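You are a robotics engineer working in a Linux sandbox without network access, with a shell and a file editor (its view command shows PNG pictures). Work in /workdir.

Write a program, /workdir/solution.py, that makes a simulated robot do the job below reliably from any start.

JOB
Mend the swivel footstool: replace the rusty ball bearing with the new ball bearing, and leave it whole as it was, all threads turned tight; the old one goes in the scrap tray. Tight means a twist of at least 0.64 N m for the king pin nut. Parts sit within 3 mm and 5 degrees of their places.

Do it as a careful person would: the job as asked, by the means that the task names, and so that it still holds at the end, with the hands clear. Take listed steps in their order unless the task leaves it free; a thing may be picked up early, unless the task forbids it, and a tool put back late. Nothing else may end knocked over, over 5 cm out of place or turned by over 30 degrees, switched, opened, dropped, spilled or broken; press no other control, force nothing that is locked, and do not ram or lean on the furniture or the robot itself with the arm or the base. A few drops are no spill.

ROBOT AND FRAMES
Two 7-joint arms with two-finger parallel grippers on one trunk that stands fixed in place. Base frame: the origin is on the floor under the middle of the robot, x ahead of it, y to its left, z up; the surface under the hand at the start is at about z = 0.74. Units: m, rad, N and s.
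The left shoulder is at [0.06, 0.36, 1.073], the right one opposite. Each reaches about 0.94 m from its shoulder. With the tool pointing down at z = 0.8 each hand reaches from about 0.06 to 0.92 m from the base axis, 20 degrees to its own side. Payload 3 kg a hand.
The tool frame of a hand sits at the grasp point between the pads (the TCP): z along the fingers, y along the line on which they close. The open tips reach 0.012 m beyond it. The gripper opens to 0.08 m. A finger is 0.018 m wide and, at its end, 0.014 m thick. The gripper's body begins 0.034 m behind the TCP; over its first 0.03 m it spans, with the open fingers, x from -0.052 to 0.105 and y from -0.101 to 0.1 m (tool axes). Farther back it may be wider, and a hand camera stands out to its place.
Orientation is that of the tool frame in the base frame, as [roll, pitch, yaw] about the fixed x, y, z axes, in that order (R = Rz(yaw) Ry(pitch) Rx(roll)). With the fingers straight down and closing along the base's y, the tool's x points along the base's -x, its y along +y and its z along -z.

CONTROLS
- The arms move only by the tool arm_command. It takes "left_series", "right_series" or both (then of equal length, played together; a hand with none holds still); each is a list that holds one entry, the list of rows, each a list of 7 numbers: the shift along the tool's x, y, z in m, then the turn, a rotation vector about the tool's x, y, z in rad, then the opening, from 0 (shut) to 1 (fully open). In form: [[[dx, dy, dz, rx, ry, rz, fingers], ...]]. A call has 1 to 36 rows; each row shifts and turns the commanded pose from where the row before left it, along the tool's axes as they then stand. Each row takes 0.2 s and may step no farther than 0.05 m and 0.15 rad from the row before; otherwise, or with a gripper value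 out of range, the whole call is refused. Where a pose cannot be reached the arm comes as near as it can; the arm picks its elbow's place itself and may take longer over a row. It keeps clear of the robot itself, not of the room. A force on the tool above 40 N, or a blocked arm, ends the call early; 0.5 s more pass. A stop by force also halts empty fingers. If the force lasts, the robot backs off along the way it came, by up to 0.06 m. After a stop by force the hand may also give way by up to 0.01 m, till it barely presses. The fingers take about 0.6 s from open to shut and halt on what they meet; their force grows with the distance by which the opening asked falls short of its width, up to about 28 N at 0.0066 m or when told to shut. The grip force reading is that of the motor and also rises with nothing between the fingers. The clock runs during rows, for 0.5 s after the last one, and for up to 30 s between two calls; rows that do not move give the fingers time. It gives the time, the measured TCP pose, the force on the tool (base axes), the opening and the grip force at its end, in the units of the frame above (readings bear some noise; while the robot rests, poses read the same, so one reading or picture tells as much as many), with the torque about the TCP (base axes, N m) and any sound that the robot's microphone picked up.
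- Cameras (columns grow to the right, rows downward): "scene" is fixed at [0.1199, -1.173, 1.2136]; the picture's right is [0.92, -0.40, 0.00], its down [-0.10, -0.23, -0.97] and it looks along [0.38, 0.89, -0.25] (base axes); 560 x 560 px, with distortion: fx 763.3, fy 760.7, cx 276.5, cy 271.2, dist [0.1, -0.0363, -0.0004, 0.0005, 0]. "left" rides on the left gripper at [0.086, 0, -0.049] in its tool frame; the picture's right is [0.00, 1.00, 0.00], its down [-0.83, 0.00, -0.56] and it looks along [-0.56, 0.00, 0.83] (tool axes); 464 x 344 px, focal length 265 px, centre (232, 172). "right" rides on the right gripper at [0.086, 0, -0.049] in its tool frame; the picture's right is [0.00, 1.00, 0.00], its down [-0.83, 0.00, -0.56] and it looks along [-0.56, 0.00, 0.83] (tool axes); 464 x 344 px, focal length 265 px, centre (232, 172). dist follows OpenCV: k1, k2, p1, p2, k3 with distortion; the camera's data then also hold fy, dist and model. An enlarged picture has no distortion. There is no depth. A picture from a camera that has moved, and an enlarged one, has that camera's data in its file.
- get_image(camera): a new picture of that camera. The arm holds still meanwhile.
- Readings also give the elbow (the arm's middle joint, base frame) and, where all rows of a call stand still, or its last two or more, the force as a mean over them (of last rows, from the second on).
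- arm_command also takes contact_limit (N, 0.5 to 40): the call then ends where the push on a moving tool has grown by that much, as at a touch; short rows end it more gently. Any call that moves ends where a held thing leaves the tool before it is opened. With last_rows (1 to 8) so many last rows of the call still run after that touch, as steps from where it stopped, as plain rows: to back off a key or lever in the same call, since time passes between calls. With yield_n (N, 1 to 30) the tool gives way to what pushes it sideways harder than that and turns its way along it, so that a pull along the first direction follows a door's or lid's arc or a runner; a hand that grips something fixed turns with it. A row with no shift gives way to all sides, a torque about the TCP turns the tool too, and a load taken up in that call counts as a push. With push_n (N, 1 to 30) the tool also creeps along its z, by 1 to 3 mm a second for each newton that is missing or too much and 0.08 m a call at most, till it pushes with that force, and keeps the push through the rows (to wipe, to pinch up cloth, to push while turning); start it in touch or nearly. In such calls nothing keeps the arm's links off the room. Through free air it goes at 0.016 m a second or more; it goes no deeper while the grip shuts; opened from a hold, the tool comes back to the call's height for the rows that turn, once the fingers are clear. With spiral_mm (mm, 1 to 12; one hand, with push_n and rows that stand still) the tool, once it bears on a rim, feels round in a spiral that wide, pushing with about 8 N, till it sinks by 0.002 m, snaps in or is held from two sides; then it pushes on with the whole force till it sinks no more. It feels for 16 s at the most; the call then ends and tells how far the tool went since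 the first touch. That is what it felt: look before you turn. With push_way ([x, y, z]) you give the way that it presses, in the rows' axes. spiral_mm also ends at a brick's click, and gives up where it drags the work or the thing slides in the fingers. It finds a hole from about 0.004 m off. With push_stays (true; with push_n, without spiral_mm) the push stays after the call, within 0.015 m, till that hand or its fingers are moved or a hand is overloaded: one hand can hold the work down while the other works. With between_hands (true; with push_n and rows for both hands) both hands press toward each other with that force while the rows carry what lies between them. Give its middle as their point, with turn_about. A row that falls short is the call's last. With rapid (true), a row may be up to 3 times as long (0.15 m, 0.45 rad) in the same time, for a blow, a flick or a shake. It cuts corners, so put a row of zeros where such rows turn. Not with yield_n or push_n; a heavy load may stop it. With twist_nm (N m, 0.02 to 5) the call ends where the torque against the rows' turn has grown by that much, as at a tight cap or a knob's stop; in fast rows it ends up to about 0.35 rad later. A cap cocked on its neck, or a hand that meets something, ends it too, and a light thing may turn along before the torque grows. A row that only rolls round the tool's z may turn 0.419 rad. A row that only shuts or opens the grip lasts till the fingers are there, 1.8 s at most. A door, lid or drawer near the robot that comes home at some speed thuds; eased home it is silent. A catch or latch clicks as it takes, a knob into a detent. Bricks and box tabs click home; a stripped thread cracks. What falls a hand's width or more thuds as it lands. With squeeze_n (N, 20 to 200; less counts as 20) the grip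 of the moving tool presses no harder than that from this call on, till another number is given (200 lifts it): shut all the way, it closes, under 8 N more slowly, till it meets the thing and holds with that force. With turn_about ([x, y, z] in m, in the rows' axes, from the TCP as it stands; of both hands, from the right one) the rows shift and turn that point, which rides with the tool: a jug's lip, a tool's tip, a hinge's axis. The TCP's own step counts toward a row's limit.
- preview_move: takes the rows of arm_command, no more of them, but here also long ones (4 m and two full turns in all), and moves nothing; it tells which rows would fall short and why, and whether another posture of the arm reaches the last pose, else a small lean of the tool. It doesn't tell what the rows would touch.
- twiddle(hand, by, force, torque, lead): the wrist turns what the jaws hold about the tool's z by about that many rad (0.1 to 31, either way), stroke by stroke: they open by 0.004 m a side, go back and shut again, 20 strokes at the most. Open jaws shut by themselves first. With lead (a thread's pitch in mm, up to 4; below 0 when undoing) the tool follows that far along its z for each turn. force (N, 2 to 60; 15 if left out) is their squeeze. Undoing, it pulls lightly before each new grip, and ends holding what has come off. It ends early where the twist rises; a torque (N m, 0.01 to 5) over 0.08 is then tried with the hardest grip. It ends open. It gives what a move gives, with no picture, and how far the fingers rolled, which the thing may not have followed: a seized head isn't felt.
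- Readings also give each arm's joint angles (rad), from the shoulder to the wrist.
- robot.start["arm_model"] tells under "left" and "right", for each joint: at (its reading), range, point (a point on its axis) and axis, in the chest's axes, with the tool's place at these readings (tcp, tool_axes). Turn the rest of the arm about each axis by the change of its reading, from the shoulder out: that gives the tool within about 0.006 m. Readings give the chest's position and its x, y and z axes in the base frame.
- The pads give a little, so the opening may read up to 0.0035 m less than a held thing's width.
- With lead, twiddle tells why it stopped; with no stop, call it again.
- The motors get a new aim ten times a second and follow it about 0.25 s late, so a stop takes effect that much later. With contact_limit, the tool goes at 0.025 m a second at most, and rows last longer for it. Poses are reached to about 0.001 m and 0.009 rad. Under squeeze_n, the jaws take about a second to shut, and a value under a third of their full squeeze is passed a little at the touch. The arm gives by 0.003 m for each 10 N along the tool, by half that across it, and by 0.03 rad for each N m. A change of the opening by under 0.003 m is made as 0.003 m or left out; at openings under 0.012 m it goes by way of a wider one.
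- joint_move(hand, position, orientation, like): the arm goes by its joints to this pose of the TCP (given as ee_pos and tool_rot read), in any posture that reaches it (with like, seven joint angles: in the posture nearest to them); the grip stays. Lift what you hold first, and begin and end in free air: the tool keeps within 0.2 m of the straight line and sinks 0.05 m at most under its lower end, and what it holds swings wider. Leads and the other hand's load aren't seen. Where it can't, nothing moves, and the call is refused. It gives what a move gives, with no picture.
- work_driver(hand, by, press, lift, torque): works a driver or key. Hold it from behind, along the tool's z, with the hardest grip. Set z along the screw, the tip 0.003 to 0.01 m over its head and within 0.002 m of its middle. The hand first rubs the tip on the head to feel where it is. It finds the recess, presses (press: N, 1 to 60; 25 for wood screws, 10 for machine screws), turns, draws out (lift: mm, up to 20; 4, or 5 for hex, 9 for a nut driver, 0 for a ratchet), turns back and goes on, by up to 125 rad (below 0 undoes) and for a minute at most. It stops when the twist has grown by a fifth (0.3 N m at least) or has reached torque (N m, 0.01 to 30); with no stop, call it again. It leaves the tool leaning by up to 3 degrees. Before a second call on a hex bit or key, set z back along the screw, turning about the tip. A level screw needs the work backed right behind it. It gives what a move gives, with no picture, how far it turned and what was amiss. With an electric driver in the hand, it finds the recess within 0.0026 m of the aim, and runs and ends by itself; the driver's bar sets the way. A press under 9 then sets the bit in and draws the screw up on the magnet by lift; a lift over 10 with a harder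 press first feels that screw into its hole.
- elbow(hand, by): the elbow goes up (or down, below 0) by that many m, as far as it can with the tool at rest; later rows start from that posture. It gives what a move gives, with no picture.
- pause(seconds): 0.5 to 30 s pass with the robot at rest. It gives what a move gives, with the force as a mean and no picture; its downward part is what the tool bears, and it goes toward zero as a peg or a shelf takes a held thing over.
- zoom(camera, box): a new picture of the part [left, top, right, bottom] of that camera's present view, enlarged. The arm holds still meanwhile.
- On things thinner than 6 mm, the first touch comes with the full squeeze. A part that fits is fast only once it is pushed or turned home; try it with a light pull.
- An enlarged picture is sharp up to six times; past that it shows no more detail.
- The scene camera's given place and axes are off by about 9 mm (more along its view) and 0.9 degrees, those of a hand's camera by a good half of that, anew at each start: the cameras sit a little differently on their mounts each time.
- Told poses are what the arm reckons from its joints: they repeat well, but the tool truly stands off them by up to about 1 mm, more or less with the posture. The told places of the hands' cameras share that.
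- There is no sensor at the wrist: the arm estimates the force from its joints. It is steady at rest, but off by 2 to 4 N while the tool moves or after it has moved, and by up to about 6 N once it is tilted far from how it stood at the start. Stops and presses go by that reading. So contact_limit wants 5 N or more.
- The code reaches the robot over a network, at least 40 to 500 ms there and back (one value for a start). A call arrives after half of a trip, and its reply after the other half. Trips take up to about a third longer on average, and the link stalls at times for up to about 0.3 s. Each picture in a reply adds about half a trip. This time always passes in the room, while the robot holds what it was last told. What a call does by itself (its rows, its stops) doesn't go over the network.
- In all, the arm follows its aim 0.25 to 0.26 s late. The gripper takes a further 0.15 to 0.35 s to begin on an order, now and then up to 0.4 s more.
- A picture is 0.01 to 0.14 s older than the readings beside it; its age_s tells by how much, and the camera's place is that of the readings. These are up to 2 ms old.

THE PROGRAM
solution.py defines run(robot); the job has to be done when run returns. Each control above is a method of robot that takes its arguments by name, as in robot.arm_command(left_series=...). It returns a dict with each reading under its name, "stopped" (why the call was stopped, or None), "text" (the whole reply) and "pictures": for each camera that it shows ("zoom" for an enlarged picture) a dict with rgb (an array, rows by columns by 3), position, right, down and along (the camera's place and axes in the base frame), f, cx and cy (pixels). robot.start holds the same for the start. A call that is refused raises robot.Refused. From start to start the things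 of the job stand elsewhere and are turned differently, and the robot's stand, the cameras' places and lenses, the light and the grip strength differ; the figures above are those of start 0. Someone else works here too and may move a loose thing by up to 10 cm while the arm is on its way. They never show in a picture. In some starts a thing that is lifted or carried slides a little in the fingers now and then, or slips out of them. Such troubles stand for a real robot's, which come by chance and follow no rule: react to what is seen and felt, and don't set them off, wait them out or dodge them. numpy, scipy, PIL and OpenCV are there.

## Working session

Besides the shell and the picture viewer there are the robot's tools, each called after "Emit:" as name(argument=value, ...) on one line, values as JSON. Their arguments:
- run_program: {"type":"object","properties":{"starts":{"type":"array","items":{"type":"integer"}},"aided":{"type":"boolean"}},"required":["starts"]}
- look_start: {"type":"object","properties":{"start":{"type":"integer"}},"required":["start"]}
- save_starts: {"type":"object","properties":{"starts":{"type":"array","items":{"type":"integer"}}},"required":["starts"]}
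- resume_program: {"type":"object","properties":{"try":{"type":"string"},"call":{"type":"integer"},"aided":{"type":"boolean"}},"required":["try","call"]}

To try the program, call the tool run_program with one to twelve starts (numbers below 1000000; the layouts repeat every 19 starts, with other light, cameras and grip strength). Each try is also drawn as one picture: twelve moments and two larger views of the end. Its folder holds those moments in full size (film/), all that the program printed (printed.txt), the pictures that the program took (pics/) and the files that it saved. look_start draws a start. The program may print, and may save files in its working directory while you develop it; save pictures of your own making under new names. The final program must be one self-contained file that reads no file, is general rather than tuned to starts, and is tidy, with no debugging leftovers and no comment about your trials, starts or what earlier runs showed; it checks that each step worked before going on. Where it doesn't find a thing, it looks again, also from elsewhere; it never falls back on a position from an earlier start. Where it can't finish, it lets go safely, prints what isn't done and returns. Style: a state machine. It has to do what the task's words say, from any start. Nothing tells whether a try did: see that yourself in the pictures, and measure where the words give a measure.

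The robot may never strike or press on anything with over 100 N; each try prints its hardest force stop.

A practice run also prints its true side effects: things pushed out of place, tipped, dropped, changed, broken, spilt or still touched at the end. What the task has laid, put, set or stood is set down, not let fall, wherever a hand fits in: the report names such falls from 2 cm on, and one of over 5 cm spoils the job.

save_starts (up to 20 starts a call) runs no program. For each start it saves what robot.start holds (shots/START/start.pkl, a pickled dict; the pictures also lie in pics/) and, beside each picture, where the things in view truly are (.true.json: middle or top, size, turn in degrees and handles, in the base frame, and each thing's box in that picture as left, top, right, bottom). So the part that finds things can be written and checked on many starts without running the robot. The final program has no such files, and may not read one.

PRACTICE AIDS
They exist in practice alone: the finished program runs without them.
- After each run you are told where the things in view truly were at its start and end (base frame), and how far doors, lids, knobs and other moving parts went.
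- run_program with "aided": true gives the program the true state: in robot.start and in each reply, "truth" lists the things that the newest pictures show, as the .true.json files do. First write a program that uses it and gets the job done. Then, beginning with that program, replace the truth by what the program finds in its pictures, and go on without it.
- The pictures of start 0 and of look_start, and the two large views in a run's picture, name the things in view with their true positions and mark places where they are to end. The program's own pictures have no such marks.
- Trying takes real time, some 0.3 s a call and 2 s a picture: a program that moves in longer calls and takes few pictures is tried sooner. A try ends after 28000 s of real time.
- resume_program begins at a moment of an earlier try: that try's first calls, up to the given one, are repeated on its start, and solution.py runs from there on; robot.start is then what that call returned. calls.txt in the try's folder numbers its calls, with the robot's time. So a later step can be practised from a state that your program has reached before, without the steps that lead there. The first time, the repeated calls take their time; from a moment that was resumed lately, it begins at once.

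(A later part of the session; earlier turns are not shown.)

```bash
cd /workdir && wc -l src/*.py && cat src/p3_arm.py
```

```text
    87 src/p0_head.py
   216 src/p1_shapes.py
   236 src/p2_vision.py
   226 src/p3_arm.py
    72 src/p4_table.py
   796 src/p5_bench.py
   752 src/p6_job.py
  2385 total
# ---------------------------------------------------------------- arms

class Setback(Exception):
    """A step went wrong in a way that a fresh attempt may mend."""


class Lost(Setback):
    """The thing in hand has slipped out of the fingers."""


class Short(Setback):
    """An arm has not got to where it was sent."""


class Arm:
    """One arm with its gripper and camera."""

    TOOL_AXES = np.array([-1.0, 1.0, -1.0])
    WRIST_BEHIND, WRIST_ASIDE = 0.207, 0.088
    FULL_OPENING = 0.08

    def __init__(self, robot, side, team):
        start = robot.start
        model = start["arm_model"][side]
        self.robot, self.side, self.team = robot, side, team
        self.shoulder = start["chest position"] + np.array(model["point"][1]) @ np.array(start["chest axes"])
        self.roll_sense = np.sign(model["axis"][6][2])
        self.roll_range = np.sort(np.array(model["range"][6]) * self.roll_sense)
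        self.read(robot.pause(seconds=0.5))
        self.aim, self.first_joints = self.pose, self.joints
        self.opening = self.FULL_OPENING
        self.camera = Camera(robot.get_image(camera=side)["pictures"][side], self.pose)
        self.load = self.held = None
        self.makeshift = self.fell_short = False
        self.midline = 0.0
        self.barred = []
        team.append(self)

    def read(self, reply):
        side = self.side
        self.pose = pose(*reply[f"{side}_ee_pos"])
        self.pose[:3, :3] = Rotation.from_euler("xyz", reply[f"{side}_tool_rot"]).as_matrix() * self.TOOL_AXES
        self.force = np.array(reply[f"{side}_contact_force"])
        self.torque = np.array(reply[f"{side}_ft_torque"])
        self.width = reply[f"{side}_gripper_width"]
        self.squeeze = reply[f"{side}_grip_force"]
        self.joints = np.array(reply[f"{side}_joint angles"])
        self.elbow = np.array(reply[f"{side}_elbow"])
        self.hindered = any("out of reach" in name for name in reply)

    def take_reply(self, reply):
        """Takes in the readings of both arms; a stop sets every aim to the measured pose."""
        DBG.reply = reply  #dbg
        for arm in self.team:
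            arm.read(reply)
            if reply["stopped"]:
                arm.aim = arm.pose
        if reply["stopped"] and "as much as was asked" not in reply["stopped"]: log(self.side, "STOP", reply["stopped"][:150], fmt(self.pose), self.force)  #dbg
        if "sound" in reply["text"].lower() or "hear" in reply["text"].lower(): log("SOUND", [l for l in reply["text"].splitlines() if "sound" in l.lower() or "hear" in l.lower()])  #dbg
        if np.abs(self.joints[[2, 4]]).max() > 1.5 or self.joints[5] < 0.1: log("JOINTS", self.side, fmt(self.pose), self.joints)  #dbg
        if abs(self.elbow_aside()) > 0.17: log("ELBOW", self.side, "%.3f" % self.elbow_aside(), fmt(self.pose), reply[self.side + "_joint angles"])  #dbg
        if self.load and self.width < self.load.least_width:
            lost, self.load = self.load, None
            lost.lose(self.pose)
            lost.on_stool = False
            self.aim = self.pose
            raise Lost(f"the {lost.name} slipped out of the fingers")
        return reply["stopped"]

    def roll(self, hand, near=None):
        """The wrist's last joint at this pose, as the hand's turn away from the arm's direction."""
        near = self.roll_range.mean() if near is None else near
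        return near + wrap(yaw_of(hand) - bearing_to(self.shoulder, hand[:3, 3]) - near)

    def wrist(self, hand):
        """Where the forearm ends at this pose: behind the hand, and a little toward the shoulder."""
        inward = (self.shoulder - hand[:3, 3]) @ hand[:3, :2]
        return transform(hand, [*(self.WRIST_ASIDE * inward / np.linalg.norm(inward)), self.WRIST_BEHIND])

    def forearm(self, hand):
        """Points along the lower part of the forearm, as low as it may lie at this pose."""
        return np.linspace(self.wrist(hand), self.shoulder, 20)[:7]

    def stretch(self, hand):
        return np.linalg.norm(self.wrist(hand) - self.shoulder)

    def drawn_in(self, hand):
        """This pose or, if it overstretches the arm, one as much nearer to the shoulder as it takes."""
        inward = pose(yaw=bearing_to(hand[:3, 3], self.shoulder))[:3, 0]
        return pose(*inward * 1.1 * max(0.0, self.stretch(hand) - 0.716)) @ hand

    def reaches(self, hand, stretch=0.70, margin=0.12):
        low, high = self.roll_range
        return 0.27 < self.stretch(hand) < stretch and low + margin < self.roll(hand) < high - margin

    def is_barred(self, hand):
        return any(distance(hand, barred) < 0.03 and angle_between(hand, barred) < 0.3 for barred in self.barred)

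    def elbow_aside(self):
        """How far the elbow stands to the left of the upright plane through shoulder and wrist."""
        wrist = transform(self.pose, (0, 0, self.WRIST_BEHIND))
        return (self.elbow - self.shoulder) @ pose(yaw=bearing_to(self.shoulder, wrist))[:3, 1]

    def is_twisted(self):
        """Tells whether the elbow has swung out, or the wrist has flipped over, on the way to a joint's limit."""
        return abs(self.elbow_aside()) > 0.1 or abs(self.joints[2]) > 0.85 or abs(self.joints[4]) > 2.0

    def unwind(self):
        """Takes the hand into free air and brings the arm back into the posture that it began with."""
        log("UNWIND", self.side, fmt(self.pose), self.joints)  #dbg
        ahead = [0.58, float(self.shoulder[1]), 1.1]
        with suppress(Short):
            self.swing_over(pose(*ahead))
        log("UNWINDING", self.side, fmt(self.pose), self.joints)  #dbg
        self.fell_short = False
        self.take_reply(self.robot.joint_move(hand=self.side, position=ahead, orientation=[pi, 0.0, pi],
                                              like=self.first_joints.tolist()))
        self.aim = self.pose

    def gripping(self, place, grip):
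        """The pose at which the fingers, whose middle lies a little off the TCP, close evenly."""
        return place @ grip @ pose(y=-self.midline)

    def short_of(self, hand):
        """How far the hand has yet to go along its axis to this pose."""
        return (self.pose - hand)[:3, 3] @ hand[:3, 2]

    def route(self, goal, step):
        """Poses on a straight way to the goal, turning the way that the wrist allows."""
        first = self.roll(self.aim, self.joints[6] * self.roll_sense)
        last = self.roll(goal, first) if abs(self.roll(goal, first) - first) < 0.2 else self.roll(goal)
        ends = []
        for hand, roll in ((self.aim, first), (goal, last)):
            yaw = bearing_to(self.shoulder, hand[:3, 3]) + roll
            ends.append(np.r_[hand[:3, 3], yaw, to_twist(pose(yaw=-yaw) @ hand)[3:]])
        change = ends[1] - ends[0]
        turn = abs(change[3]) + np.linalg.norm(change[4:])
        count = max(1, math.ceil(max(np.linalg.norm(change[:3]) / step, turn / 0.14)))
        stops = (ends[0] + change * k / count for k in range(1, count + 1))
        return [pose(*stop[:4]) @ from_twist(np.r_[0, 0, 0, stop[4:]]) for stop in stops]

    def play(self, poses, **options):
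        """Runs through the poses; gives the reason if the robot stopped on the way."""
        poses = [*poses, poses[-1]]
        for first in range(0, len(poses), 36):
            rows = []
            for hand in poses[first:first + 36]:
                twist = to_twist(inverse(self.aim) @ hand) * np.tile(self.TOOL_AXES, 2)
                rows.append([*twist.tolist(), self.opening / self.FULL_OPENING])
                self.aim = hand
            stopped = self.take_reply(self.robot.arm_command(**{f"{self.side}_series": [rows]}, **options))
            if "out of reach" in DBG.reply["text"]: log("REACH", self.side, fmt(self.aim), fmt(self.pose), [v for k, v in DBG.reply.items() if "out of reach" in k])  #dbg
            if stopped or "push_n" in options:
                self.aim = self.pose
                return stopped
            miss = to_twist(inverse(self.aim) @ self.pose)
            give = np.linalg.norm(self.force) / 1200
            if np.linalg.norm(miss[:3]) > 0.015 + give or np.linalg.norm(miss[3:]) > 0.1:
                log("SHORT", self.side, fmt(self.aim), fmt(self.pose), DBG.reply[self.side + "_joint angles"])  #dbg
                self.aim, self.fell_short = self.pose, True
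                raise Short(f"the {self.side} arm fell short of its way")
        return None

    def follow(self, poses):
        """Moves through free air."""
        stopped = self.play(poses)
        if stopped:
            raise Setback(f"the {self.side} arm was stopped: {stopped}")

    def go(self, goal, step=None):
        self.follow(self.route(goal, step or (0.03 if self.load else 0.045)))

    def rise_to(self, height):
        """Goes straight up, and inward where it must to stay within reach."""
        if self.aim[2, 3] < height - 0.005:
            self.follow([self.drawn_in(hand) for hand in self.route(raised(self.aim, height - self.aim[2, 3]), 0.03)])

    def swing_over(self, goal):
        """Moves high over the table, by way of nearer points if the straight way would overstretch the arm.

        For a wide turn the hand is set upright, since a leaning wrist would sweep far round it.
        """
        if abs(self.roll(goal) - self.roll(self.aim)) > 0.8 and max(tilt_of(goal), tilt_of(self.aim)) > 0.2:
            self.go(self.drawn_in(level(self.aim)))
            self.swing_over(self.drawn_in(level(goal)))
        excess = max(map(self.stretch, self.route(goal, 0.045))) - max(0.714, self.stretch(goal))
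        if excess > 0.002:
            inward = pose(*pose(yaw=bearing_to(goal[:3, 3], self.shoulder))[:3, 0] * (excess + 0.02))
            self.go(inward @ self.aim)
            self.go(inward @ goal)
        self.go(goal)
        self.aim = self.pose

    def settle(self, goal, within=0.0004):
        self.go(goal)
        self.trim(goal, within)

    def trim(self, goal, within):
        """Works off the error that the arm is left with at its goal."""
        for _ in range(5):
            miss = to_twist(inverse(self.pose) @ goal)
            if np.linalg.norm(miss[:3]) < within and np.linalg.norm(miss[3:]) < 0.01:
                break
            self.go(self.aim @ from_twist(0.8 * miss))

    def feel(self, shift, limit=6.0, step=0.002):
        """Shifts the hand slowly; tells whether it touched something on the way."""
        return bool(self.play(self.route(pose(*shift) @ self.aim, step), contact_limit=limit))

    def feel_to(self, height, limit=6.0, step=0.002):
        return self.feel((0, 0, height - self.pose[2, 3]), limit, step)

    def set_fingers(self, opening):
        self.opening = float(np.clip(opening, 0.0, self.FULL_OPENING))
        self.play([self.aim] * 2)

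    def look(self, points=None):
        """A picture of the hand camera, enlarged on the given points where that helps."""
        return self.look_into(None if points is None else self.camera.zoom_box(self.pose, points))

    def look_into(self, box):
        reply = self.robot.zoom(camera=self.side, box=box) if box else self.robot.get_image(camera=self.side)
        DBG.picture(reply, self)  #dbg
        return View(reply["pictures"]["zoom" if box else self.side], self.camera, self.pose, self.width)
```

```bash
cd /workdir && sed -n 1,420p src/p6_job.py
```

```text
# ---------------------------------------------------------------- the job

PITCH = 0.0015
PRESS, PRESS_RADIUS = 34.0, 0.08
JAW_CLEAR = 0.022
TRAY_FLOOR = 0.004
TWIST_AIM, TWIST_ENOUGH, TWIST_LOOSE = 1.25, 1.1, 0.4
MOST_VISITS = 30


class Job(Bench):
    """The states of the job. Each does its step, checks it and names the next one."""

    def __init__(self, robot):
        super().__init__(robot)
        self.mishaps = (Setback, robot.Refused, np.linalg.LinAlgError, cv2.error)
        self.interrupted = None
        self.failed_strokes = 0
        self.seat_on_base = 0.0
        self.nut_tight = False

    def run(self):
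        state, visits = self.survey, Counter()
        state = _resume(self, state)  #dbg
        while state:
            _state(self, state)  #dbg
            if state not in (self.recover, self.tidy):
                self.interrupted = state
            visits[state] += 1
            try:
                if visits[state] > MOST_VISITS:
                    raise Stuck("it does not come right")
                state = state()
            except self.mishaps as setback:
                log("SETBACK", setback, "" if isinstance(setback, Setback) else _tb.format_exc())  #dbg
                print(f"Trying again, since {setback}.")
                state = self.recover
            except Stuck as reason:
                log("STUCK", reason)  #dbg
                print(f"Leaving a step undone, since {reason}.")
                visits.clear()
                state = self.skip_step()

    # ---- the stool

    def over_pin(self, height, roll=0.0):
        return self.over(self.left, self.stool[:3, 3], height, roll)

    def seat_of(self, thing, yaw=0.0):
        """The pose of a part in its place on the stool."""
        return pose(*self.stool[:2, 3], self.stool[2, 3] + thing.seated, yaw)

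    def is_seated(self, thing):
        return (thing.on_stool and thing.place is not None
                and abs(thing.place[2, 3] - self.seat_of(thing)[2, 3]) < 0.0022)

    def seat_yaw(self):
        """The seat's turn when it stands on the base as it did at first."""
        return yaw_of(self.base.place) + self.seat_on_base

    def follow_stool(self, axis):
        """Notes where the king pin, with all that is on it, now stands."""
        self.stool[:2, 3] = axis[:2, 3]
        for thing in self.things:
            if thing.on_stool and thing.place is not None:
                thing.place[:2, 3] = axis[:2, 3]

    def sight_axis(self, thing, height=0.0, spread=UPRIGHT, heights=(0.0,)):
        """Finds the king pin, or the nut at about this height on it, from where the left hand is."""
        guess = raised(self.seat_of(thing), height)
        for reach in (0.004, 0.02):
            found = self.sight(self.left, thing, guess, reach, None, spread, None, heights)
            if found:
                thing.place = level(found.place)
                self.follow_stool(thing.place)
                return thing.place
        thing.lose(guess)
        raise Setback(f"the {thing.name} is not where it was")

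    def sight_cross(self):
        """Notes how the cross, which swivels freely, stands on the stool; tells whether it was seen."""
        arm, cross = self.left, self.cross
        self.use(arm, self.over_pin(0.1))
        guess = self.seat_of(cross, yaw_of(cross.place))
        found = self.sight(arm, cross, guess, 0.006, 0.1) or self.sight(arm, cross, guess, 0.03, pi / 4)
        if found:
            cross.place = level(found.place)
            if distance(cross.place, self.stool) > 0.003:
                self.follow_stool(cross.place)
        return bool(found)

    def confirm_cross(self):
        if not self.sight_cross():
            self.cross.lose(self.cross.place)
            raise Setback("the cross is not where it was")

    def sight_base(self):
        """Notes how the base's feet are turned, within an eighth of a turn of how they were."""
        arm, base = self.left, self.base
        guess = pose(*self.stool[:2, 3], TABLE + base.height, yaw_of(base.place))
        for roll in (0.0, -1.0, 1.0):
            self.use(arm, self.over_pin(0.15, roll) @ pose(-0.04))
            found = self.sight(arm, base, guess, 0.004, pi / 4, least=0.3)
            if found:
                base.place = level(found.place)
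                return

    def swivel(self, yaw):
        """Grips the seat on the stool and swivels it, with the cross under it, to this turn."""
        arm, seat = self.left, self.seat
        turned = self.seat_of(seat, yaw)
        self.fetch(arm, seat, [turned], lift=False)
        arm.go(turned @ inverse(self.seat_of(seat, yaw_of(seat.place))) @ arm.aim)
        seat.place = level(arm.pose @ arm.held)
        self.cross.place = self.seat_of(self.cross, yaw)

    # ---- states: taking stock

    def survey(self):
        """Maps the table and finds the stool, the spanner, the new bearing and the tray."""
        self.seat.on_stool = True
        for arm, lookout in self.lookouts:
            self.use(arm, lookout)
            for opening in (0.0, arm.FULL_OPENING):
                arm.set_fingers(opening)
                self.table.add(arm.look())
            if lookout[0, 3] > 0.6:
                for thing in [self.seat] if arm is self.left else [self.spanner, self.new, self.tray]:
                    if thing.place is None:
                        self.scan(arm, thing)
        for thing in (self.seat, self.new, self.spanner, self.tray):
            if thing.place is None:
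                self.search(thing)
        return self.study_spanner

    def study_spanner(self):
        """Calibrates the right camera on the spanner."""
        self.calibrate(self.right, self.spanner, self.spanner.shape,
                       [(0, -0.02, 0.26), (-50, 0.0, 0.2), (30, 0.0, 0.2), (90, 0.02, 0.2), (150, 0.04, 0.2),
                        (60, 0.0, 0.27)], 0.0005)
        return self.study_seat

    def study_seat(self):
        """Tells the seat's two ends apart by the corners of its slots, and calibrates the left camera on them."""
        seat, arm = self.seat, self.left
        self.use(arm, self.over(arm, seat.place[:3, 3], 0.17) @ pose(-0.02))
        view = arm.look(surroundings(SLOTS, seat.place, 0.02))
        fits = [locate(view, SLOTS, [seat.place @ pose(z=height, yaw=way + turn) for turn in (-0.08, 0, 0.08)
                                     for height in (-0.006, 0.006)], 0.02, 0.0012, ROUGHLY) for way in (0, pi)]
        log("seat ways", [(fmt(f.place), round(float(f.quality), 2)) for f in fits])  #dbg
        best = max(fits, key=lambda fit: fit.quality)
        if best.quality < SURE:
            seat.lose(seat.place)
            raise Setback("the seat is not where it was")
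        seat.place = pose(*best.place[:2, 3], seat.place[2, 3], yaw_of(best.place))
        self.calibrate(arm, seat, SLOTS, [(0, -0.02, 0.17), (-70, 0.0, 0.08), (-150, 0.0, 0.08),
                                          (-100, -0.02, 0.17), (20, 0.0, 0.08), (95, 0.0, 0.08)], 0.0005)
        self.stool = raised(seat.place, -seat.seated)
        self.base.place = seat.place.copy()
        for thing in (self.nut, self.cross, self.ring, self.rusty, self.pin):
            thing.on_stool, thing.place = True, self.seat_of(thing, yaw_of(seat.place))
        return self.lift_seat

    # ---- states: taking the stool apart

    def lift_seat(self):
        """Swivels the seat until an arm of the cross points at the right shoulder, lifts it off and lays it aside."""
        arm = self.left
        if self.seat.on_stool:
            toward = bearing_to(self.stool[:3, 3], self.right.shoulder)
            self.swivel(self.seat_yaw() + wrap(toward - self.seat_yaw(), pi / 2))
            self.lift(arm)
        if arm.load:
            self.put_aside(arm)
        return self.study_nut

    def study_nut(self):
        """Feels the height of the nut, refines the camera's mount on its sharp edges, and looks at the base.

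        The mount also tells how near to its jaw the spanner must be held for the camera to see it.
        """
        arm, nut = self.left, self.nut
        arm.opening = 0.006
        self.use(arm, self.over_pin(0.05))
        self.sight_axis(nut, 0.0, LYING, (-0.002, 0.0, 0.002))
        arm.go(self.over_pin(TIPS + 0.008))
        touched = arm.feel((0, 0, -0.016), 6.0, 0.0015)
        felt = arm.pose[2, 3] - TIPS
        log("nut felt at", felt, "seen at", nut.place[2, 3])  #dbg
        arm.go(self.over_pin(0.05))
        if not touched or abs(felt - nut.place[2, 3]) > 0.004:
            raise Setback("the nut is not felt where it is seen")
        nut.place[2, 3] = felt
        arm.opening = 0.05
        self.calibrate(arm, nut, NUT, [(0, 0.0, 0.03), (-90, 0.0, 0.03), (-180, 0.0, 0.03), (-150, 0.055, 0.03),
                                       (-60, 0.0, 0.13), (30, 0.055, 0.03), (90, 0.0, 0.03)], 0.0001)
        self.stool[2, 3] = nut.place[2, 3]
        self.follow_stool(nut.place)
        self.spanner.hold_at(max(self.spanner.grips[0][0, 3], arm.camera.place()[0, 3] - 0.005))
        seat_yaw = self.seat_yaw()
        self.sight_base()
        self.seat_on_base = seat_yaw - yaw_of(self.base.place)
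        return self.loosen_nut

    def loosen_nut(self):
        """Works the spanner until the nut turns freely; where that cannot be told, the fingers try it."""
        if self.failed_strokes % 3 == 2:
            self.failed_strokes += 1
            return self.unscrew_nut
        swing, twist = self.work_spanner(radians(45), 3.0)
        if twist < TWIST_LOOSE or swing > radians(35):
            self.failed_strokes = 0
            return self.unscrew_nut
        return self.loosen_nut

    def unscrew_nut(self):
        """Spins the loosened nut off with the fingers and lays it aside."""
        arm, nut = self.left, self.nut
        if arm.load is self.spanner:
            self.put_aside(arm)
        if nut.on_stool and not arm.load:
            before = self.fingers_round_nut(0.003)
            self.twiddle(-8.0 if before < 0.001 else -16.0)
            if arm.squeeze < 5 or abs(arm.width - nut.width) > 0.004:
                arm.go(raised(arm.aim, 0.02), 0.005)
                risen = self.nut_height(before + 0.002) > before + 0.001
                return self.unscrew_nut if risen or before > 0.001 else self.loosen_nut
            arm.load, arm.opening, arm.makeshift = nut, 0.0, False
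            arm.held = pose(y=arm.midline) @ inverse(nut.grips[0])
        if nut.on_stool:
            self.lift(arm)
        if arm.load:
            self.put_aside(arm)
        self.failed_strokes = 0
        return self.strip_pin

    def strip_pin(self):
        """Takes the cross, the ring and the rusty bearing off the king pin, one at a time."""
        arm = self.left
        if not arm.load:
            thing = next((thing for thing in (self.cross, self.ring, self.rusty) if thing.on_stool), None)
            if thing is None:
                return self.scrap_bearing
            self.fetch(arm, thing)
        elif arm.load.on_stool:
            self.lift(arm)
        if arm.load is self.rusty:
            return self.scrap_bearing
        self.put_aside(arm)
        return self.strip_pin

    def tray_places(self):
        """Places on the tray's floor, turned so that the fingers open along its length."""
        floor = raised(self.tray.place, TRAY_FLOOR + self.rusty.height - self.tray.height)
        return [floor @ pose(yaw=way + turn) for turn in (0, -0.3, 0.3) for way in (-pi / 2, pi / 2)]

    def is_scrapped(self):
        rusty, tray = self.rusty, self.tray
        if rusty.place is None or tray.place is None:
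            return False
        x, y, z = (inverse(tray.place) @ rusty.place)[:3, 3]
        return abs(x) < 0.036 and abs(y) < 0.026 and z < -0.005 and tilt_of(rusty.place) < radians(10)

    def scrap_bearing(self):
        """Lays the rusty bearing in the scrap tray."""
        if self.is_scrapped():
            return self.stack_pin
        if self.tray.place is None:
            self.search(self.tray)
        arm, place = self.carrier(self.rusty, self.tray_places())
        self.fetch(arm, self.rusty)
        self.use(arm, raised(place @ inverse(arm.held), 0.13))
        self.confirm(arm, self.tray)
        carrier, place = self.carrier(self.rusty, self.tray_places())
        if carrier is arm:
            self.set_down(arm, place)
        return self.scrap_bearing

    # ---- states: putting it together

    def stack_pin(self):
        """Puts the new bearing, the ring and the cross on the king pin, one at a time."""
        arm = self.left
        thing = next((thing for thing in (self.new, self.ring, self.cross) if not self.is_seated(thing)), None)
        if thing is None:
            return self.start_nut
        if thing is self.cross:
            yaw = yaw_of(thing.home)
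            self.fetch(arm, thing, [self.seat_of(thing, yaw)])
        else:
            self.fetch(arm, thing)
            yaw = yaw_of(self.over_pin(0.0) @ arm.held)
        self.line_up(yaw)
        self.lower_into_place(self.seat_of(thing, yaw), thing.height - thing.seated)
        thing.on_stool = True
        self.release(arm)
        self.confirm(arm, thing)
        if not self.is_seated(thing):
            raise Setback(f"the {thing.name} does not sit in its place")
        return self.stack_pin

    def line_up(self, yaw):
        """Brings the part in hand over the king pin, and looks at both."""
        arm = self.left
        self.use(arm, pose(*self.stool[:2, 3], self.stool[2, 3] + 0.06, yaw) @ inverse(arm.held))
        if not self.check_grip(arm) or tilt_of(arm.held) > radians(8):
            self.put_aside(arm)
            raise Setback("the part sits badly in the fingers")
        self.sight_axis(self.pin)

    def lower_into_place(self, place, depth):
        """Lowers the part in hand by this depth, over the king pin or into the cross's holes."""
        arm, thing = self.left, self.left.load
        hand = place @ inverse(arm.held)
        arm.go(raised(hand, depth + 0.01))
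        arm.settle(raised(hand, depth + 0.003))
        spirals = [3.0, 5.0]
        for _ in range(8):
            before = arm.pose[2, 3]
            touched = arm.feel_to(hand[2, 3] - 0.007, 8.0)
            blocked = before - arm.pose[2, 3] < 0.0006
            log("inserted", touched, np.round(1000 * (arm.pose - hand)[:3, 3], 1), arm.force)  #dbg
            if touched and arm.pose[2, 3] < hand[2, 3] + (0.003 if blocked else 0.0015):
                return
            if not touched or (blocked and not spirals):
                break
            if blocked:
                arm.play([arm.aim] * 2, push_n=8.0, spiral_mm=spirals.pop(0))
                log("spiral", fmt(arm.pose), DBG.reply["stopped"])  #dbg
        arm.go(raised(arm.aim, hand[2, 3] + depth + 0.01 - arm.pose[2, 3]), 0.004)
        self.put_aside(arm)
        raise Setback(f"the {thing.name} does not go into its place")

    def start_nut(self):
        """Sets the nut on the king pin and turns it until the thread holds it."""
        arm, nut = self.left, self.nut
        if nut.on_stool:
            if arm.load:
                self.release(arm)
            return self.run_nut_down
        self.fetch(arm, nut)
        if not self.is_seated(self.cross):
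            return self.stack_pin
        yaw = yaw_of(self.over_pin(0.0, radians(105)) @ arm.held)
        self.line_up(yaw)
        hand = raised(self.seat_of(nut, yaw), nut.height) @ inverse(arm.held)
        arm.go(raised(hand, 0.01))
        arm.settle(raised(hand, 0.003))
        nut.on_stool = arm.feel_to(hand[2, 3] - 0.007)
        log("nut on pin", nut.on_stool, np.round(1000 * (arm.pose - hand)[:3, 3], 1), arm.force)  #dbg
        if nut.on_stool:
            start = arm.aim @ arm.held
            arm.play([raised(start @ pose(yaw=-angle), -0.002 - PITCH * angle / (2 * pi)) @ inverse(arm.held)
                      for angle in np.linspace(0, radians(300), 40)])
            log("turned", fmt(start), fmt(arm.pose @ arm.held), arm.force, arm.torque)  #dbg
            arm.go(arm.pose)
            nut.on_stool = arm.feel((0, 0, 0.005), 6.0, 0.001)
        if not nut.on_stool:
            arm.go(raised(arm.aim, 0.02))
            raise Setback("the thread has not taken the nut")
        log("pulled", fmt(arm.pose @ arm.held))  #dbg
        return self.start_nut

    def run_nut_down(self):
        """Spins the nut down with the fingers until it sits."""
        arm, nut = self.left, self.nut
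        if not nut.on_stool:
            return self.start_nut
        before = self.fingers_round_nut(0.0)
        stopped = self.twiddle(min(16.0, 2 * pi * max(before, 0.0) / PITCH + 2.0), torque=0.15)
        arm.go(raised(arm.aim, 0.02), 0.005)
        after = self.nut_height(max(0.0, before - 0.003))
        return self.tighten_nut if stopped and after < 0.001 else self.run_nut_down

    def tighten_nut(self):
        """Works the spanner until the twist is well over what is asked."""
        _, twist = self.work_spanner(radians(-50), TWIST_AIM)
        self.nut_tight = twist >= TWIST_ENOUGH
        return self.return_spanner if self.nut_tight else self.tighten_nut

    def is_returned(self):
        spanner = self.spanner
        return spanner.place is not None and (spanner.home is None or (
            distance(spanner.place, spanner.home) < 0.025
            and abs(wrap(yaw_of(spanner.place) - yaw_of(spanner.home))) < radians(12)))

    def return_spanner(self):
        """Lays the spanner back where it was taken from."""
        spanner = self.spanner
        if self.is_returned():
            return self.fit_seat
        home = pose(*spanner.home[:2, 3], TABLE + spanner.height, yaw_of(spanner.home))
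        arm, place = self.carrier(spanner, [home])
        self.fetch(arm, spanner, [place])
        self.set_down(arm, place)
        return self.return_spanner

    def fit_seat(self):
        """Lowers the seat's pegs into the cross."""
        arm, seat = self.left, self.seat
        if self.is_seated(seat):
            return self.swivel_seat
        if seat.on_stool:
            self.fetch(arm, seat)
        if arm.load:
            self.put_aside(arm)
        self.nut_height(0.0)
        self.sight_base()
        self.confirm_cross()
        yaw = yaw_of(self.cross.home) + wrap(yaw_of(self.cross.place) - yaw_of(self.cross.home), pi / 2)
        place = pose(*self.cross.place[:2, 3], self.seat_of(seat)[2, 3], yaw)
        self.fetch(arm, seat, [place, self.seat_of(seat, self.seat_yaw())])
        self.use(arm, raised(place @ inverse(arm.held), 0.04))
        self.check_grip(arm)
        self.lower_into_place(place, 0.012)
        seat.place, seat.on_stool = level(arm.pose @ arm.held), True
        return self.swivel_seat

    def swivel_seat(self):
        """Swivels the seat back to how it stood, lets go and looks whether it sits."""
```

```bash
cd /workdir && sed -n 420,760p src/p6_job.py
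```

```text
        """Swivels the seat back to how it stood, lets go and looks whether it sits."""
        arm, seat = self.left, self.seat
        if not arm.load and not self.is_seated(seat):
            return self.fit_seat
        if not arm.load and abs(wrap(yaw_of(seat.place) - self.seat_yaw())) < radians(2.5):
            return self.finish
        self.swivel(self.seat_yaw())
        self.release(arm)
        self.confirm(arm, seat)
        return self.swivel_seat

    def finish(self):
        """Lays down whatever is still in hand, takes the hands clear and tells how the job stands."""
        with suppress(*self.mishaps):
            self.leave_stool()
        for arm, step in product(self.arms, (self.let_go, self.park)):
            with suppress(*self.mishaps):
                step(arm)
        steps = {"the rusty bearing is not in the tray": self.is_scrapped(),
                 "the new bearing is not in the stool": self.new.on_stool,
                 "the nut is not tightened": self.nut_tight,
                 "the spanner is not back in its place": self.is_returned(),
                 "the seat is not back on": self.nut_tight and self.is_seated(self.seat)}
        undone = [text for text, done in steps.items() if not done]
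        print("Not done: " + "; ".join(undone) + "." if undone else "The footstool is mended.")
        log("FINISH", undone)  #dbg
        return None

    # ---- the spanner

    def steadying_pose(self):
        """Where the right hand's fingertips rest on the cross."""
        arm, cross = self.right, self.cross.place
        toward = bearing_to(cross[:3, 3], arm.shoulder)
        way = toward + wrap(yaw_of(cross) - toward, pi / 2)
        point = transform(pose(*cross[:3, 3], way), (PRESS_RADIUS, 0, 0.015))
        hands = [self.over(arm, point, 0.0) @ pose(pitch=-radians(lean)) for lean in (38, 45, 52)]
        return next((hand for hand in hands if arm.stretch(hand) < 0.69), hands[-1])

    def spanner_hand(self, side, swing=0.0, back=0.0, up=0.0):
        """The hand's pose with the jaw on one of the nut's six sides, swung round it, drawn back or lifted."""
        jaw = self.nut.place @ pose(z=up, yaw=pi / 6 + side * pi / 3 + swing) @ pose(-back)
        return jaw @ pose(yaw=-self.spanner.jaw_turn, pitch=radians(0.5)) @ inverse(self.left.held)

    def plan_stroke(self, swing):
        """The side of the nut to work from, and how much of the swing the arms allow from there.

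        A stroke is best when it is long enough, and pushes the stool along the steadied arm of the cross.
        Only where there is no such stroke is the arm taken to the very end of its reach.
        """
        arm, nut = self.left, self.nut.place[:3, 3]
        steadied = bearing_to(nut, self.steadying_pose()[:3, 3])
        hardest = radians(10 if swing > 0 else 28)

        def handle(side, angle):
            return wrap(bearing_to(nut, self.spanner_hand(side, angle)[:3, 3]) - steadied - pi)

        def possible(side, angle, stretch, margin):
            hands = [self.spanner_hand(side, angle, back) for back in (0.0, JAW_CLEAR)]
            return -radians(52) < handle(side, angle) < radians(85) and all(
                arm.reaches(hand, stretch, margin) and arm.roll(hand) > arm.roll_range[0] for hand in hands)

        for least, *limits in ((radians(12), 0.71, -0.12), (radians(5), 0.716, -0.2)):
            strokes = []
            for side in range(6):
                *_, end = 0.0, *takewhile(lambda angle: possible(side, angle, *limits), np.linspace(0, swing, 26))
                if abs(end) > least:
                    peak = handle(side, np.clip(end, -hardest, hardest))
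                    strokes.append((min(abs(end), radians(20)) * (1 + 0.6 * abs(math.sin(peak))), side, end))
            log("strokes", [(round(math.degrees(handle(s[1], 0))), round(math.degrees(s[2]))) for s in sorted(strokes, reverse=True)], "failed", self.failed_strokes)  #dbg
            if strokes:
                return sorted(strokes, reverse=True)[self.failed_strokes % len(strokes)][1:]
        raise Stuck("the spanner cannot be brought to the nut")

    def sight_nut(self, side):
        """Looks at the nut past the spanner in hand, from near where the jaw will go on."""
        arm, hand = self.left, self.spanner_hand(side, up=0.03)
        self.use(arm, min((hand @ pose(-0.03, aside) for aside in (-0.032, 0.032)), key=arm.stretch))
        self.sight_axis(self.nut, self.nut.place[2, 3] - self.stool[2, 3], LYING)

    def ready_spanner(self, swing):
        """Brings the spanner over the nut; gives the side to work from and the swing that it allows."""
        arm, spanner = self.left, self.spanner
        if arm.load is None:
            self.confirm_cross()
        self.fetch(arm, spanner)
        _checkpoint(self)  #dbg
        arm.rise_to(self.safe_height(arm))
        if not self.check_grip(arm) or tilt_of(arm.held) > radians(10):
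            spanner.balance(arm.held[2, 0])
            self.put_aside(arm)
            raise Setback("the spanner sits badly in the fingers")
        self.sight_nut(self.plan_stroke(swing)[0])
        return self.plan_stroke(swing)

    def seat_jaw(self, side):
        """Slides the jaw onto the nut, weaving a little so that it does not catch on the corners."""
        arm = self.left
        self.travel(arm, self.spanner_hand(side, 0, JAW_CLEAR + 0.002, 0.015))
        self.check_grip(arm)
        arm.settle(self.spanner_hand(side, 0, JAW_CLEAR + 0.002, 0.004), 0.001)
        arm.settle(self.spanner_hand(side, 0, JAW_CLEAR), 0.0005)
        ahead = (self.spanner_hand(side) - self.spanner_hand(side, 0, 1.0))[:3, 3]
        across = np.cross([0, 0, 1], ahead)

        def missing():
            return (self.spanner_hand(side) - arm.pose)[:3, 3] @ ahead

        for sway in (0.0016, 0.0022, 0.0028):
            start, rest = arm.aim, missing() - 0.004
            arm.play([pose(*(ahead * rest * k / 48 + across * sway * math.sin(k * pi / 2))) @ start
                      for k in range(1, 49)], contact_limit=10.0)
            log("weave %.1f" % (1000 * missing()), arm.force)  #dbg
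            if missing() < 0.006:
                break
            arm.settle(self.spanner_hand(side, 0, JAW_CLEAR), 0.0005)
        for _ in range(2):
            if missing() > 0.0015:
                arm.feel(ahead * (missing() - 0.0003), 8.0)
        log("jaw in %.1f" % (1000 * missing()), arm.force)  #dbg

    def sight_jaw(self):
        """Where the spanner's jaw is, by a look at how it sits in the fingers."""
        arm = self.left
        held = self.sight_load(arm)
        if held is None:
            raise Setback("the spanner's jaw is not to be seen")
        return arm.pose @ held @ pose(yaw=self.spanner.jaw_turn)

    def is_round_nut(self, jaw):
        """Tells whether the nut is well inside a jaw at this pose, and square with it."""
        jaw = inverse(self.nut.place) @ jaw
        log("jaw offset", 1000 * jaw[:3, 3], "turn %.1f" % math.degrees(wrap(yaw_of(jaw) - pi / 6, pi / 3)))  #dbg
        return (np.linalg.norm(jaw[:2, 3]) < 0.004 and abs(jaw[2, 3]) < 0.005
                and abs(wrap(yaw_of(jaw) - pi / 6, pi / 3)) < radians(10))

    def follow_jaw(self, jaw):
        """Notes how far the stool has slid with the jaw, while an arm of its cross stayed under the right hand."""
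        pressed = self.right.pose[:3, 3]
        turn = bearing_to(jaw[:3, 3], pressed) - bearing_to(self.stool[:3, 3], pressed)
        log("slid", 1000 * (jaw - self.stool)[:2, 3])  #dbg
        self.cross.place = self.cross.place @ pose(yaw=turn)
        self.follow_stool(jaw)

    def draw_jaw(self):
        """Draws the jaw right off the nut before lifting it, since it would bind if it tilted."""
        arm = self.left
        jaw = level(arm.pose @ arm.held) @ pose(yaw=self.spanner.jaw_turn)
        near, far = (pose(*(-back * jaw[:3, 0])) @ arm.aim for back in (JAW_CLEAR, JAW_CLEAR + 0.01))
        for _ in range(3):
            if not arm.play(arm.route(far if arm.reaches(far, 0.712, -0.1) else near, 0.003)):
                break
        log("drawn", arm.force)  #dbg
        arm.go(raised(arm.aim, 0.03), 0.005)

    def stand_off(self, hand):
        """Where the right hand stands upright, clear of the left one, before and after it presses at this pose."""
        return self.right.drawn_in(level(hand) @ pose(-0.15, z=0.07))

    def steady_stool(self, swing):
        """Presses on the cross with the right hand, down and against the push that the spanner will give."""
        arm, hand = self.right, self.steadying_pose()
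        arm.opening = 0.005
        self.travel(arm, self.stand_off(hand))
        arm.go(raised(hand, 0.008), 0.025)
        for _ in range(2):
            touched = arm.feel_to(hand[2, 3] - 0.014)
            if arm.pose[2, 3] < hand[2, 3] + 0.003:
                break
        log("steady", touched, fmt(arm.pose), fmt(hand), arm.stretch(hand))  #dbg
        if not touched:
            raise Setback("the right hand missed the cross")
        axis = self.nut.place[:3, 3]
        outward = pose(yaw=bearing_to(axis, hand[:3, 3]))[:3, 0]
        push = pose(yaw=bearing_to(axis, self.left.pose[:3, 3]) + math.copysign(pi / 2, swing) + swing / 4)[:3, 0]
        wanted = np.r_[arm.force[:2], PRESS] + 9.0 * (push @ outward) * outward
        for share in (0.7, 0.8, 1.0):
            lack = share * (wanted - arm.force)
            arm.go(pose(*(-(lack @ outward) * outward / 3000 - [0, 0, lack[2] / 1700])) @ arm.aim, 0.002)
            log("press", arm.force, wanted, fmt(arm.pose), fmt(arm.aim))  #dbg

    def leave_stool(self):
        arm = self.right
        if (self.stool is not None and not arm.load and distance(arm.pose, self.stool) < 0.12
                and arm.pose[2, 3] > PIN_TOP - 0.02 and tilt_of(arm.pose) > radians(30)):
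            arm.go(raised(arm.pose, 0.01), 0.004)
            arm.go(self.stand_off(arm.aim), 0.025)

    def swing_spanner(self, swing, limit):
        """Swings the spanner round the nut and eases off again; gives the angle and the twist at the stroke's end.

        The stroke ends early where the twist reaches the limit, the shank prises the fingers apart, or the arm
        can go no farther.
        """
        arm, axis = self.left, pose(*self.nut.place[:3, 3])
        start, way = arm.aim, np.sign(swing)
        arm.play([start] * 2)
        force, torque, width = arm.force, arm.torque, arm.width
        twists, angle = [0.0], 0.0
        widths = []  #dbg
        while angle < abs(swing) and np.mean(twists[-2:]) < limit and arm.width < width + 0.0015:
            angle = min(abs(swing), angle + (0.03 if twists[-1] > limit - 0.4 else 0.06))
            if arm.play([axis @ pose(yaw=way * angle) @ inverse(axis) @ start]):
                raise Setback("the spanner's stroke was stopped")
            if arm.hindered:
                break
            moment = arm.torque - torque + np.cross(arm.pose[:3, 3] - axis[:3, 3], arm.force - force)
            twists.append(-way * moment[2])
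            widths.append(1000 * (arm.width - width))  #dbg
        log("twists", np.array(twists), "to %.1f°" % math.degrees(angle), "right", self.right.force, "widths", np.array(widths))  #dbg
        eased = axis @ pose(yaw=-way * 0.025 * max(twists[-1], 0.5)) @ inverse(axis) @ arm.pose
        arm.go(eased @ pose(yaw=-way * (arm.width - width) / self.spanner.width), 0.003)
        log("eased", arm.width, arm.force - force, arm.torque - torque)  #dbg
        return angle, np.mean(twists[-2:])

    def work_spanner(self, swing, limit):
        """One stroke of the spanner on the steadied stool; gives its angle and the twist at its end."""
        side, allowed = self.ready_spanner(swing)
        self.failed_strokes += 1
        try:
            self.seat_jaw(side)
            if not self.is_round_nut(self.sight_jaw()):
                raise Setback("the jaw did not go onto the nut")
            self.steady_stool(swing)
            angle, twist = self.swing_spanner(allowed, limit)
            jaw = self.sight_jaw()
            self.follow_jaw(jaw)
        finally:
            if self.left.load:
                self.draw_jaw()
        self.leave_stool()
        if swing < 0:
            self.sight_nut(side)
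            if not self.is_round_nut(jaw):
                raise Setback("the jaw came off the nut")
        if angle >= abs(allowed):
            self.failed_strokes = 0
        return angle, twist

    # ---- the nut between the fingers

    def twiddle(self, turn, **options):
        arm = self.left
        reply = self.robot.twiddle(hand=arm.side, by=turn, lead=math.copysign(PITCH * 1000, turn), force=20, **options)
        arm.take_reply(reply)
        arm.aim, arm.opening = arm.pose, arm.width
        log("twiddle", turn, fmt(arm.pose), arm.width, arm.squeeze, reply["stopped"], reply.get("fingers rolled"), reply.get("strokes"))  #dbg
        return reply["stopped"]

    def nut_height(self, expected):
        """Measures how far the nut stands over its seat on the king pin."""
        arm, nut = self.left, self.nut
        arm.opening = nut.width + 0.012
        self.use(arm, self.over_pin(0.045))
        return self.sight_axis(nut, expected, LYING, np.arange(-0.004, 0.0041, 0.002))[2, 3] - self.stool[2, 3]

    def fingers_round_nut(self, deeper):
        """Lowers the open fingers round the nut, deeper if there is room; gives its height over its seat."""
        arm, nut = self.left, self.nut
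        height = self.nut_height(nut.place[2, 3] - self.stool[2, 3])
        plan = self.plan_grip(arm, nut, nut.grips)
        if not plan:
            raise Stuck("the nut is out of reach")
        self.lower_fingers(arm, nut, raised(arm.gripping(*plan), -np.clip(height, 0.0, deeper)), 0.013)
        return height

    # ---- states: when things go wrong

    def recover(self):
        """Takes empty hands clear and finds what has gone missing."""
        self.leave_stool()
        for arm in self.arms:
            if not arm.load and arm.pose[2, 3] < 0.93:
                arm.set_fingers(max(arm.opening, arm.width + 0.012))
                arm.go(raised(arm.aim, 0.03), 0.008)
        for thing in self.things:
            missing = thing.place is None and thing.last_seen is not None and not self.holder(thing)
            if missing and not self.lies_on_stool(thing):
                self.search(thing)
                if thing.on_stool and self.stool is not None:
                    self.follow_stool(thing.place)
        if self.is_seated(self.cross) and not self.seat.on_stool and not self.left.load:
            self.sight_cross()
        return self.tidy

    def lies_on_stool(self, thing):
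        """Looks whether a part that went missing over the stool has come to rest on the king pin."""
        if self.stool is None or thing.seated is None or distance(thing.last_seen, self.stool) > 0.05:
            return False
        arm = self.left
        if not arm.load:
            arm.opening = arm.FULL_OPENING
        self.use(arm, self.over_pin(thing.seated + thing.standoff + 0.04))
        found = self.sight(arm, thing, self.seat_of(thing), 0.006, None, ROUGHLY, None, (0.0, 0.004, 0.008, 0.012))
        if (found and distance(found.place, self.stool) < 0.004 and tilt_of(found.place) < radians(3)
                and found.place[2, 3] > self.seat_of(thing)[2, 3] - 0.003):
            thing.place, thing.on_stool = level(found.place), True
        return thing.place is not None

    def tidy(self):
        """Takes up a fallen thing that leans on or lies over another; then goes back to the interrupted state."""
        thing = next((thing for thing in self.lying() if thing.grips and self.is_askew(thing)
                      and not (thing is self.rusty and self.is_scrapped())), None)
        if thing is None:
            return self.interrupted
        for arm in self.arms:
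            if arm.load:
                self.put_aside(arm)
        self.pick_up(self.left, thing)
        for arm in self.arms:
            if arm.load:
                self.put_aside(arm, self.left)
        return self.recover

    def skip_step(self):
        """The state after a step that is left undone: the next one if the stool can be made whole without it."""
        for thing in self.things:
            thing.last_seen = None
        return {self.scrap_bearing: self.stack_pin,
                self.return_spanner: self.fit_seat}.get(self.interrupted, self.finish)

    def let_go(self, arm):
        """Lays down the thing in hand: on a free spot if that can be done, and else where it is."""
        if arm.load and not arm.load.on_stool:
            with suppress(Stuck, *self.mishaps):
                self.put_aside(arm)
        if arm.load:
            arm.feel_to(TABLE + TIPS + TIP_GAP)
            self.release(arm)


def run(robot):
    Job(robot).run()
```

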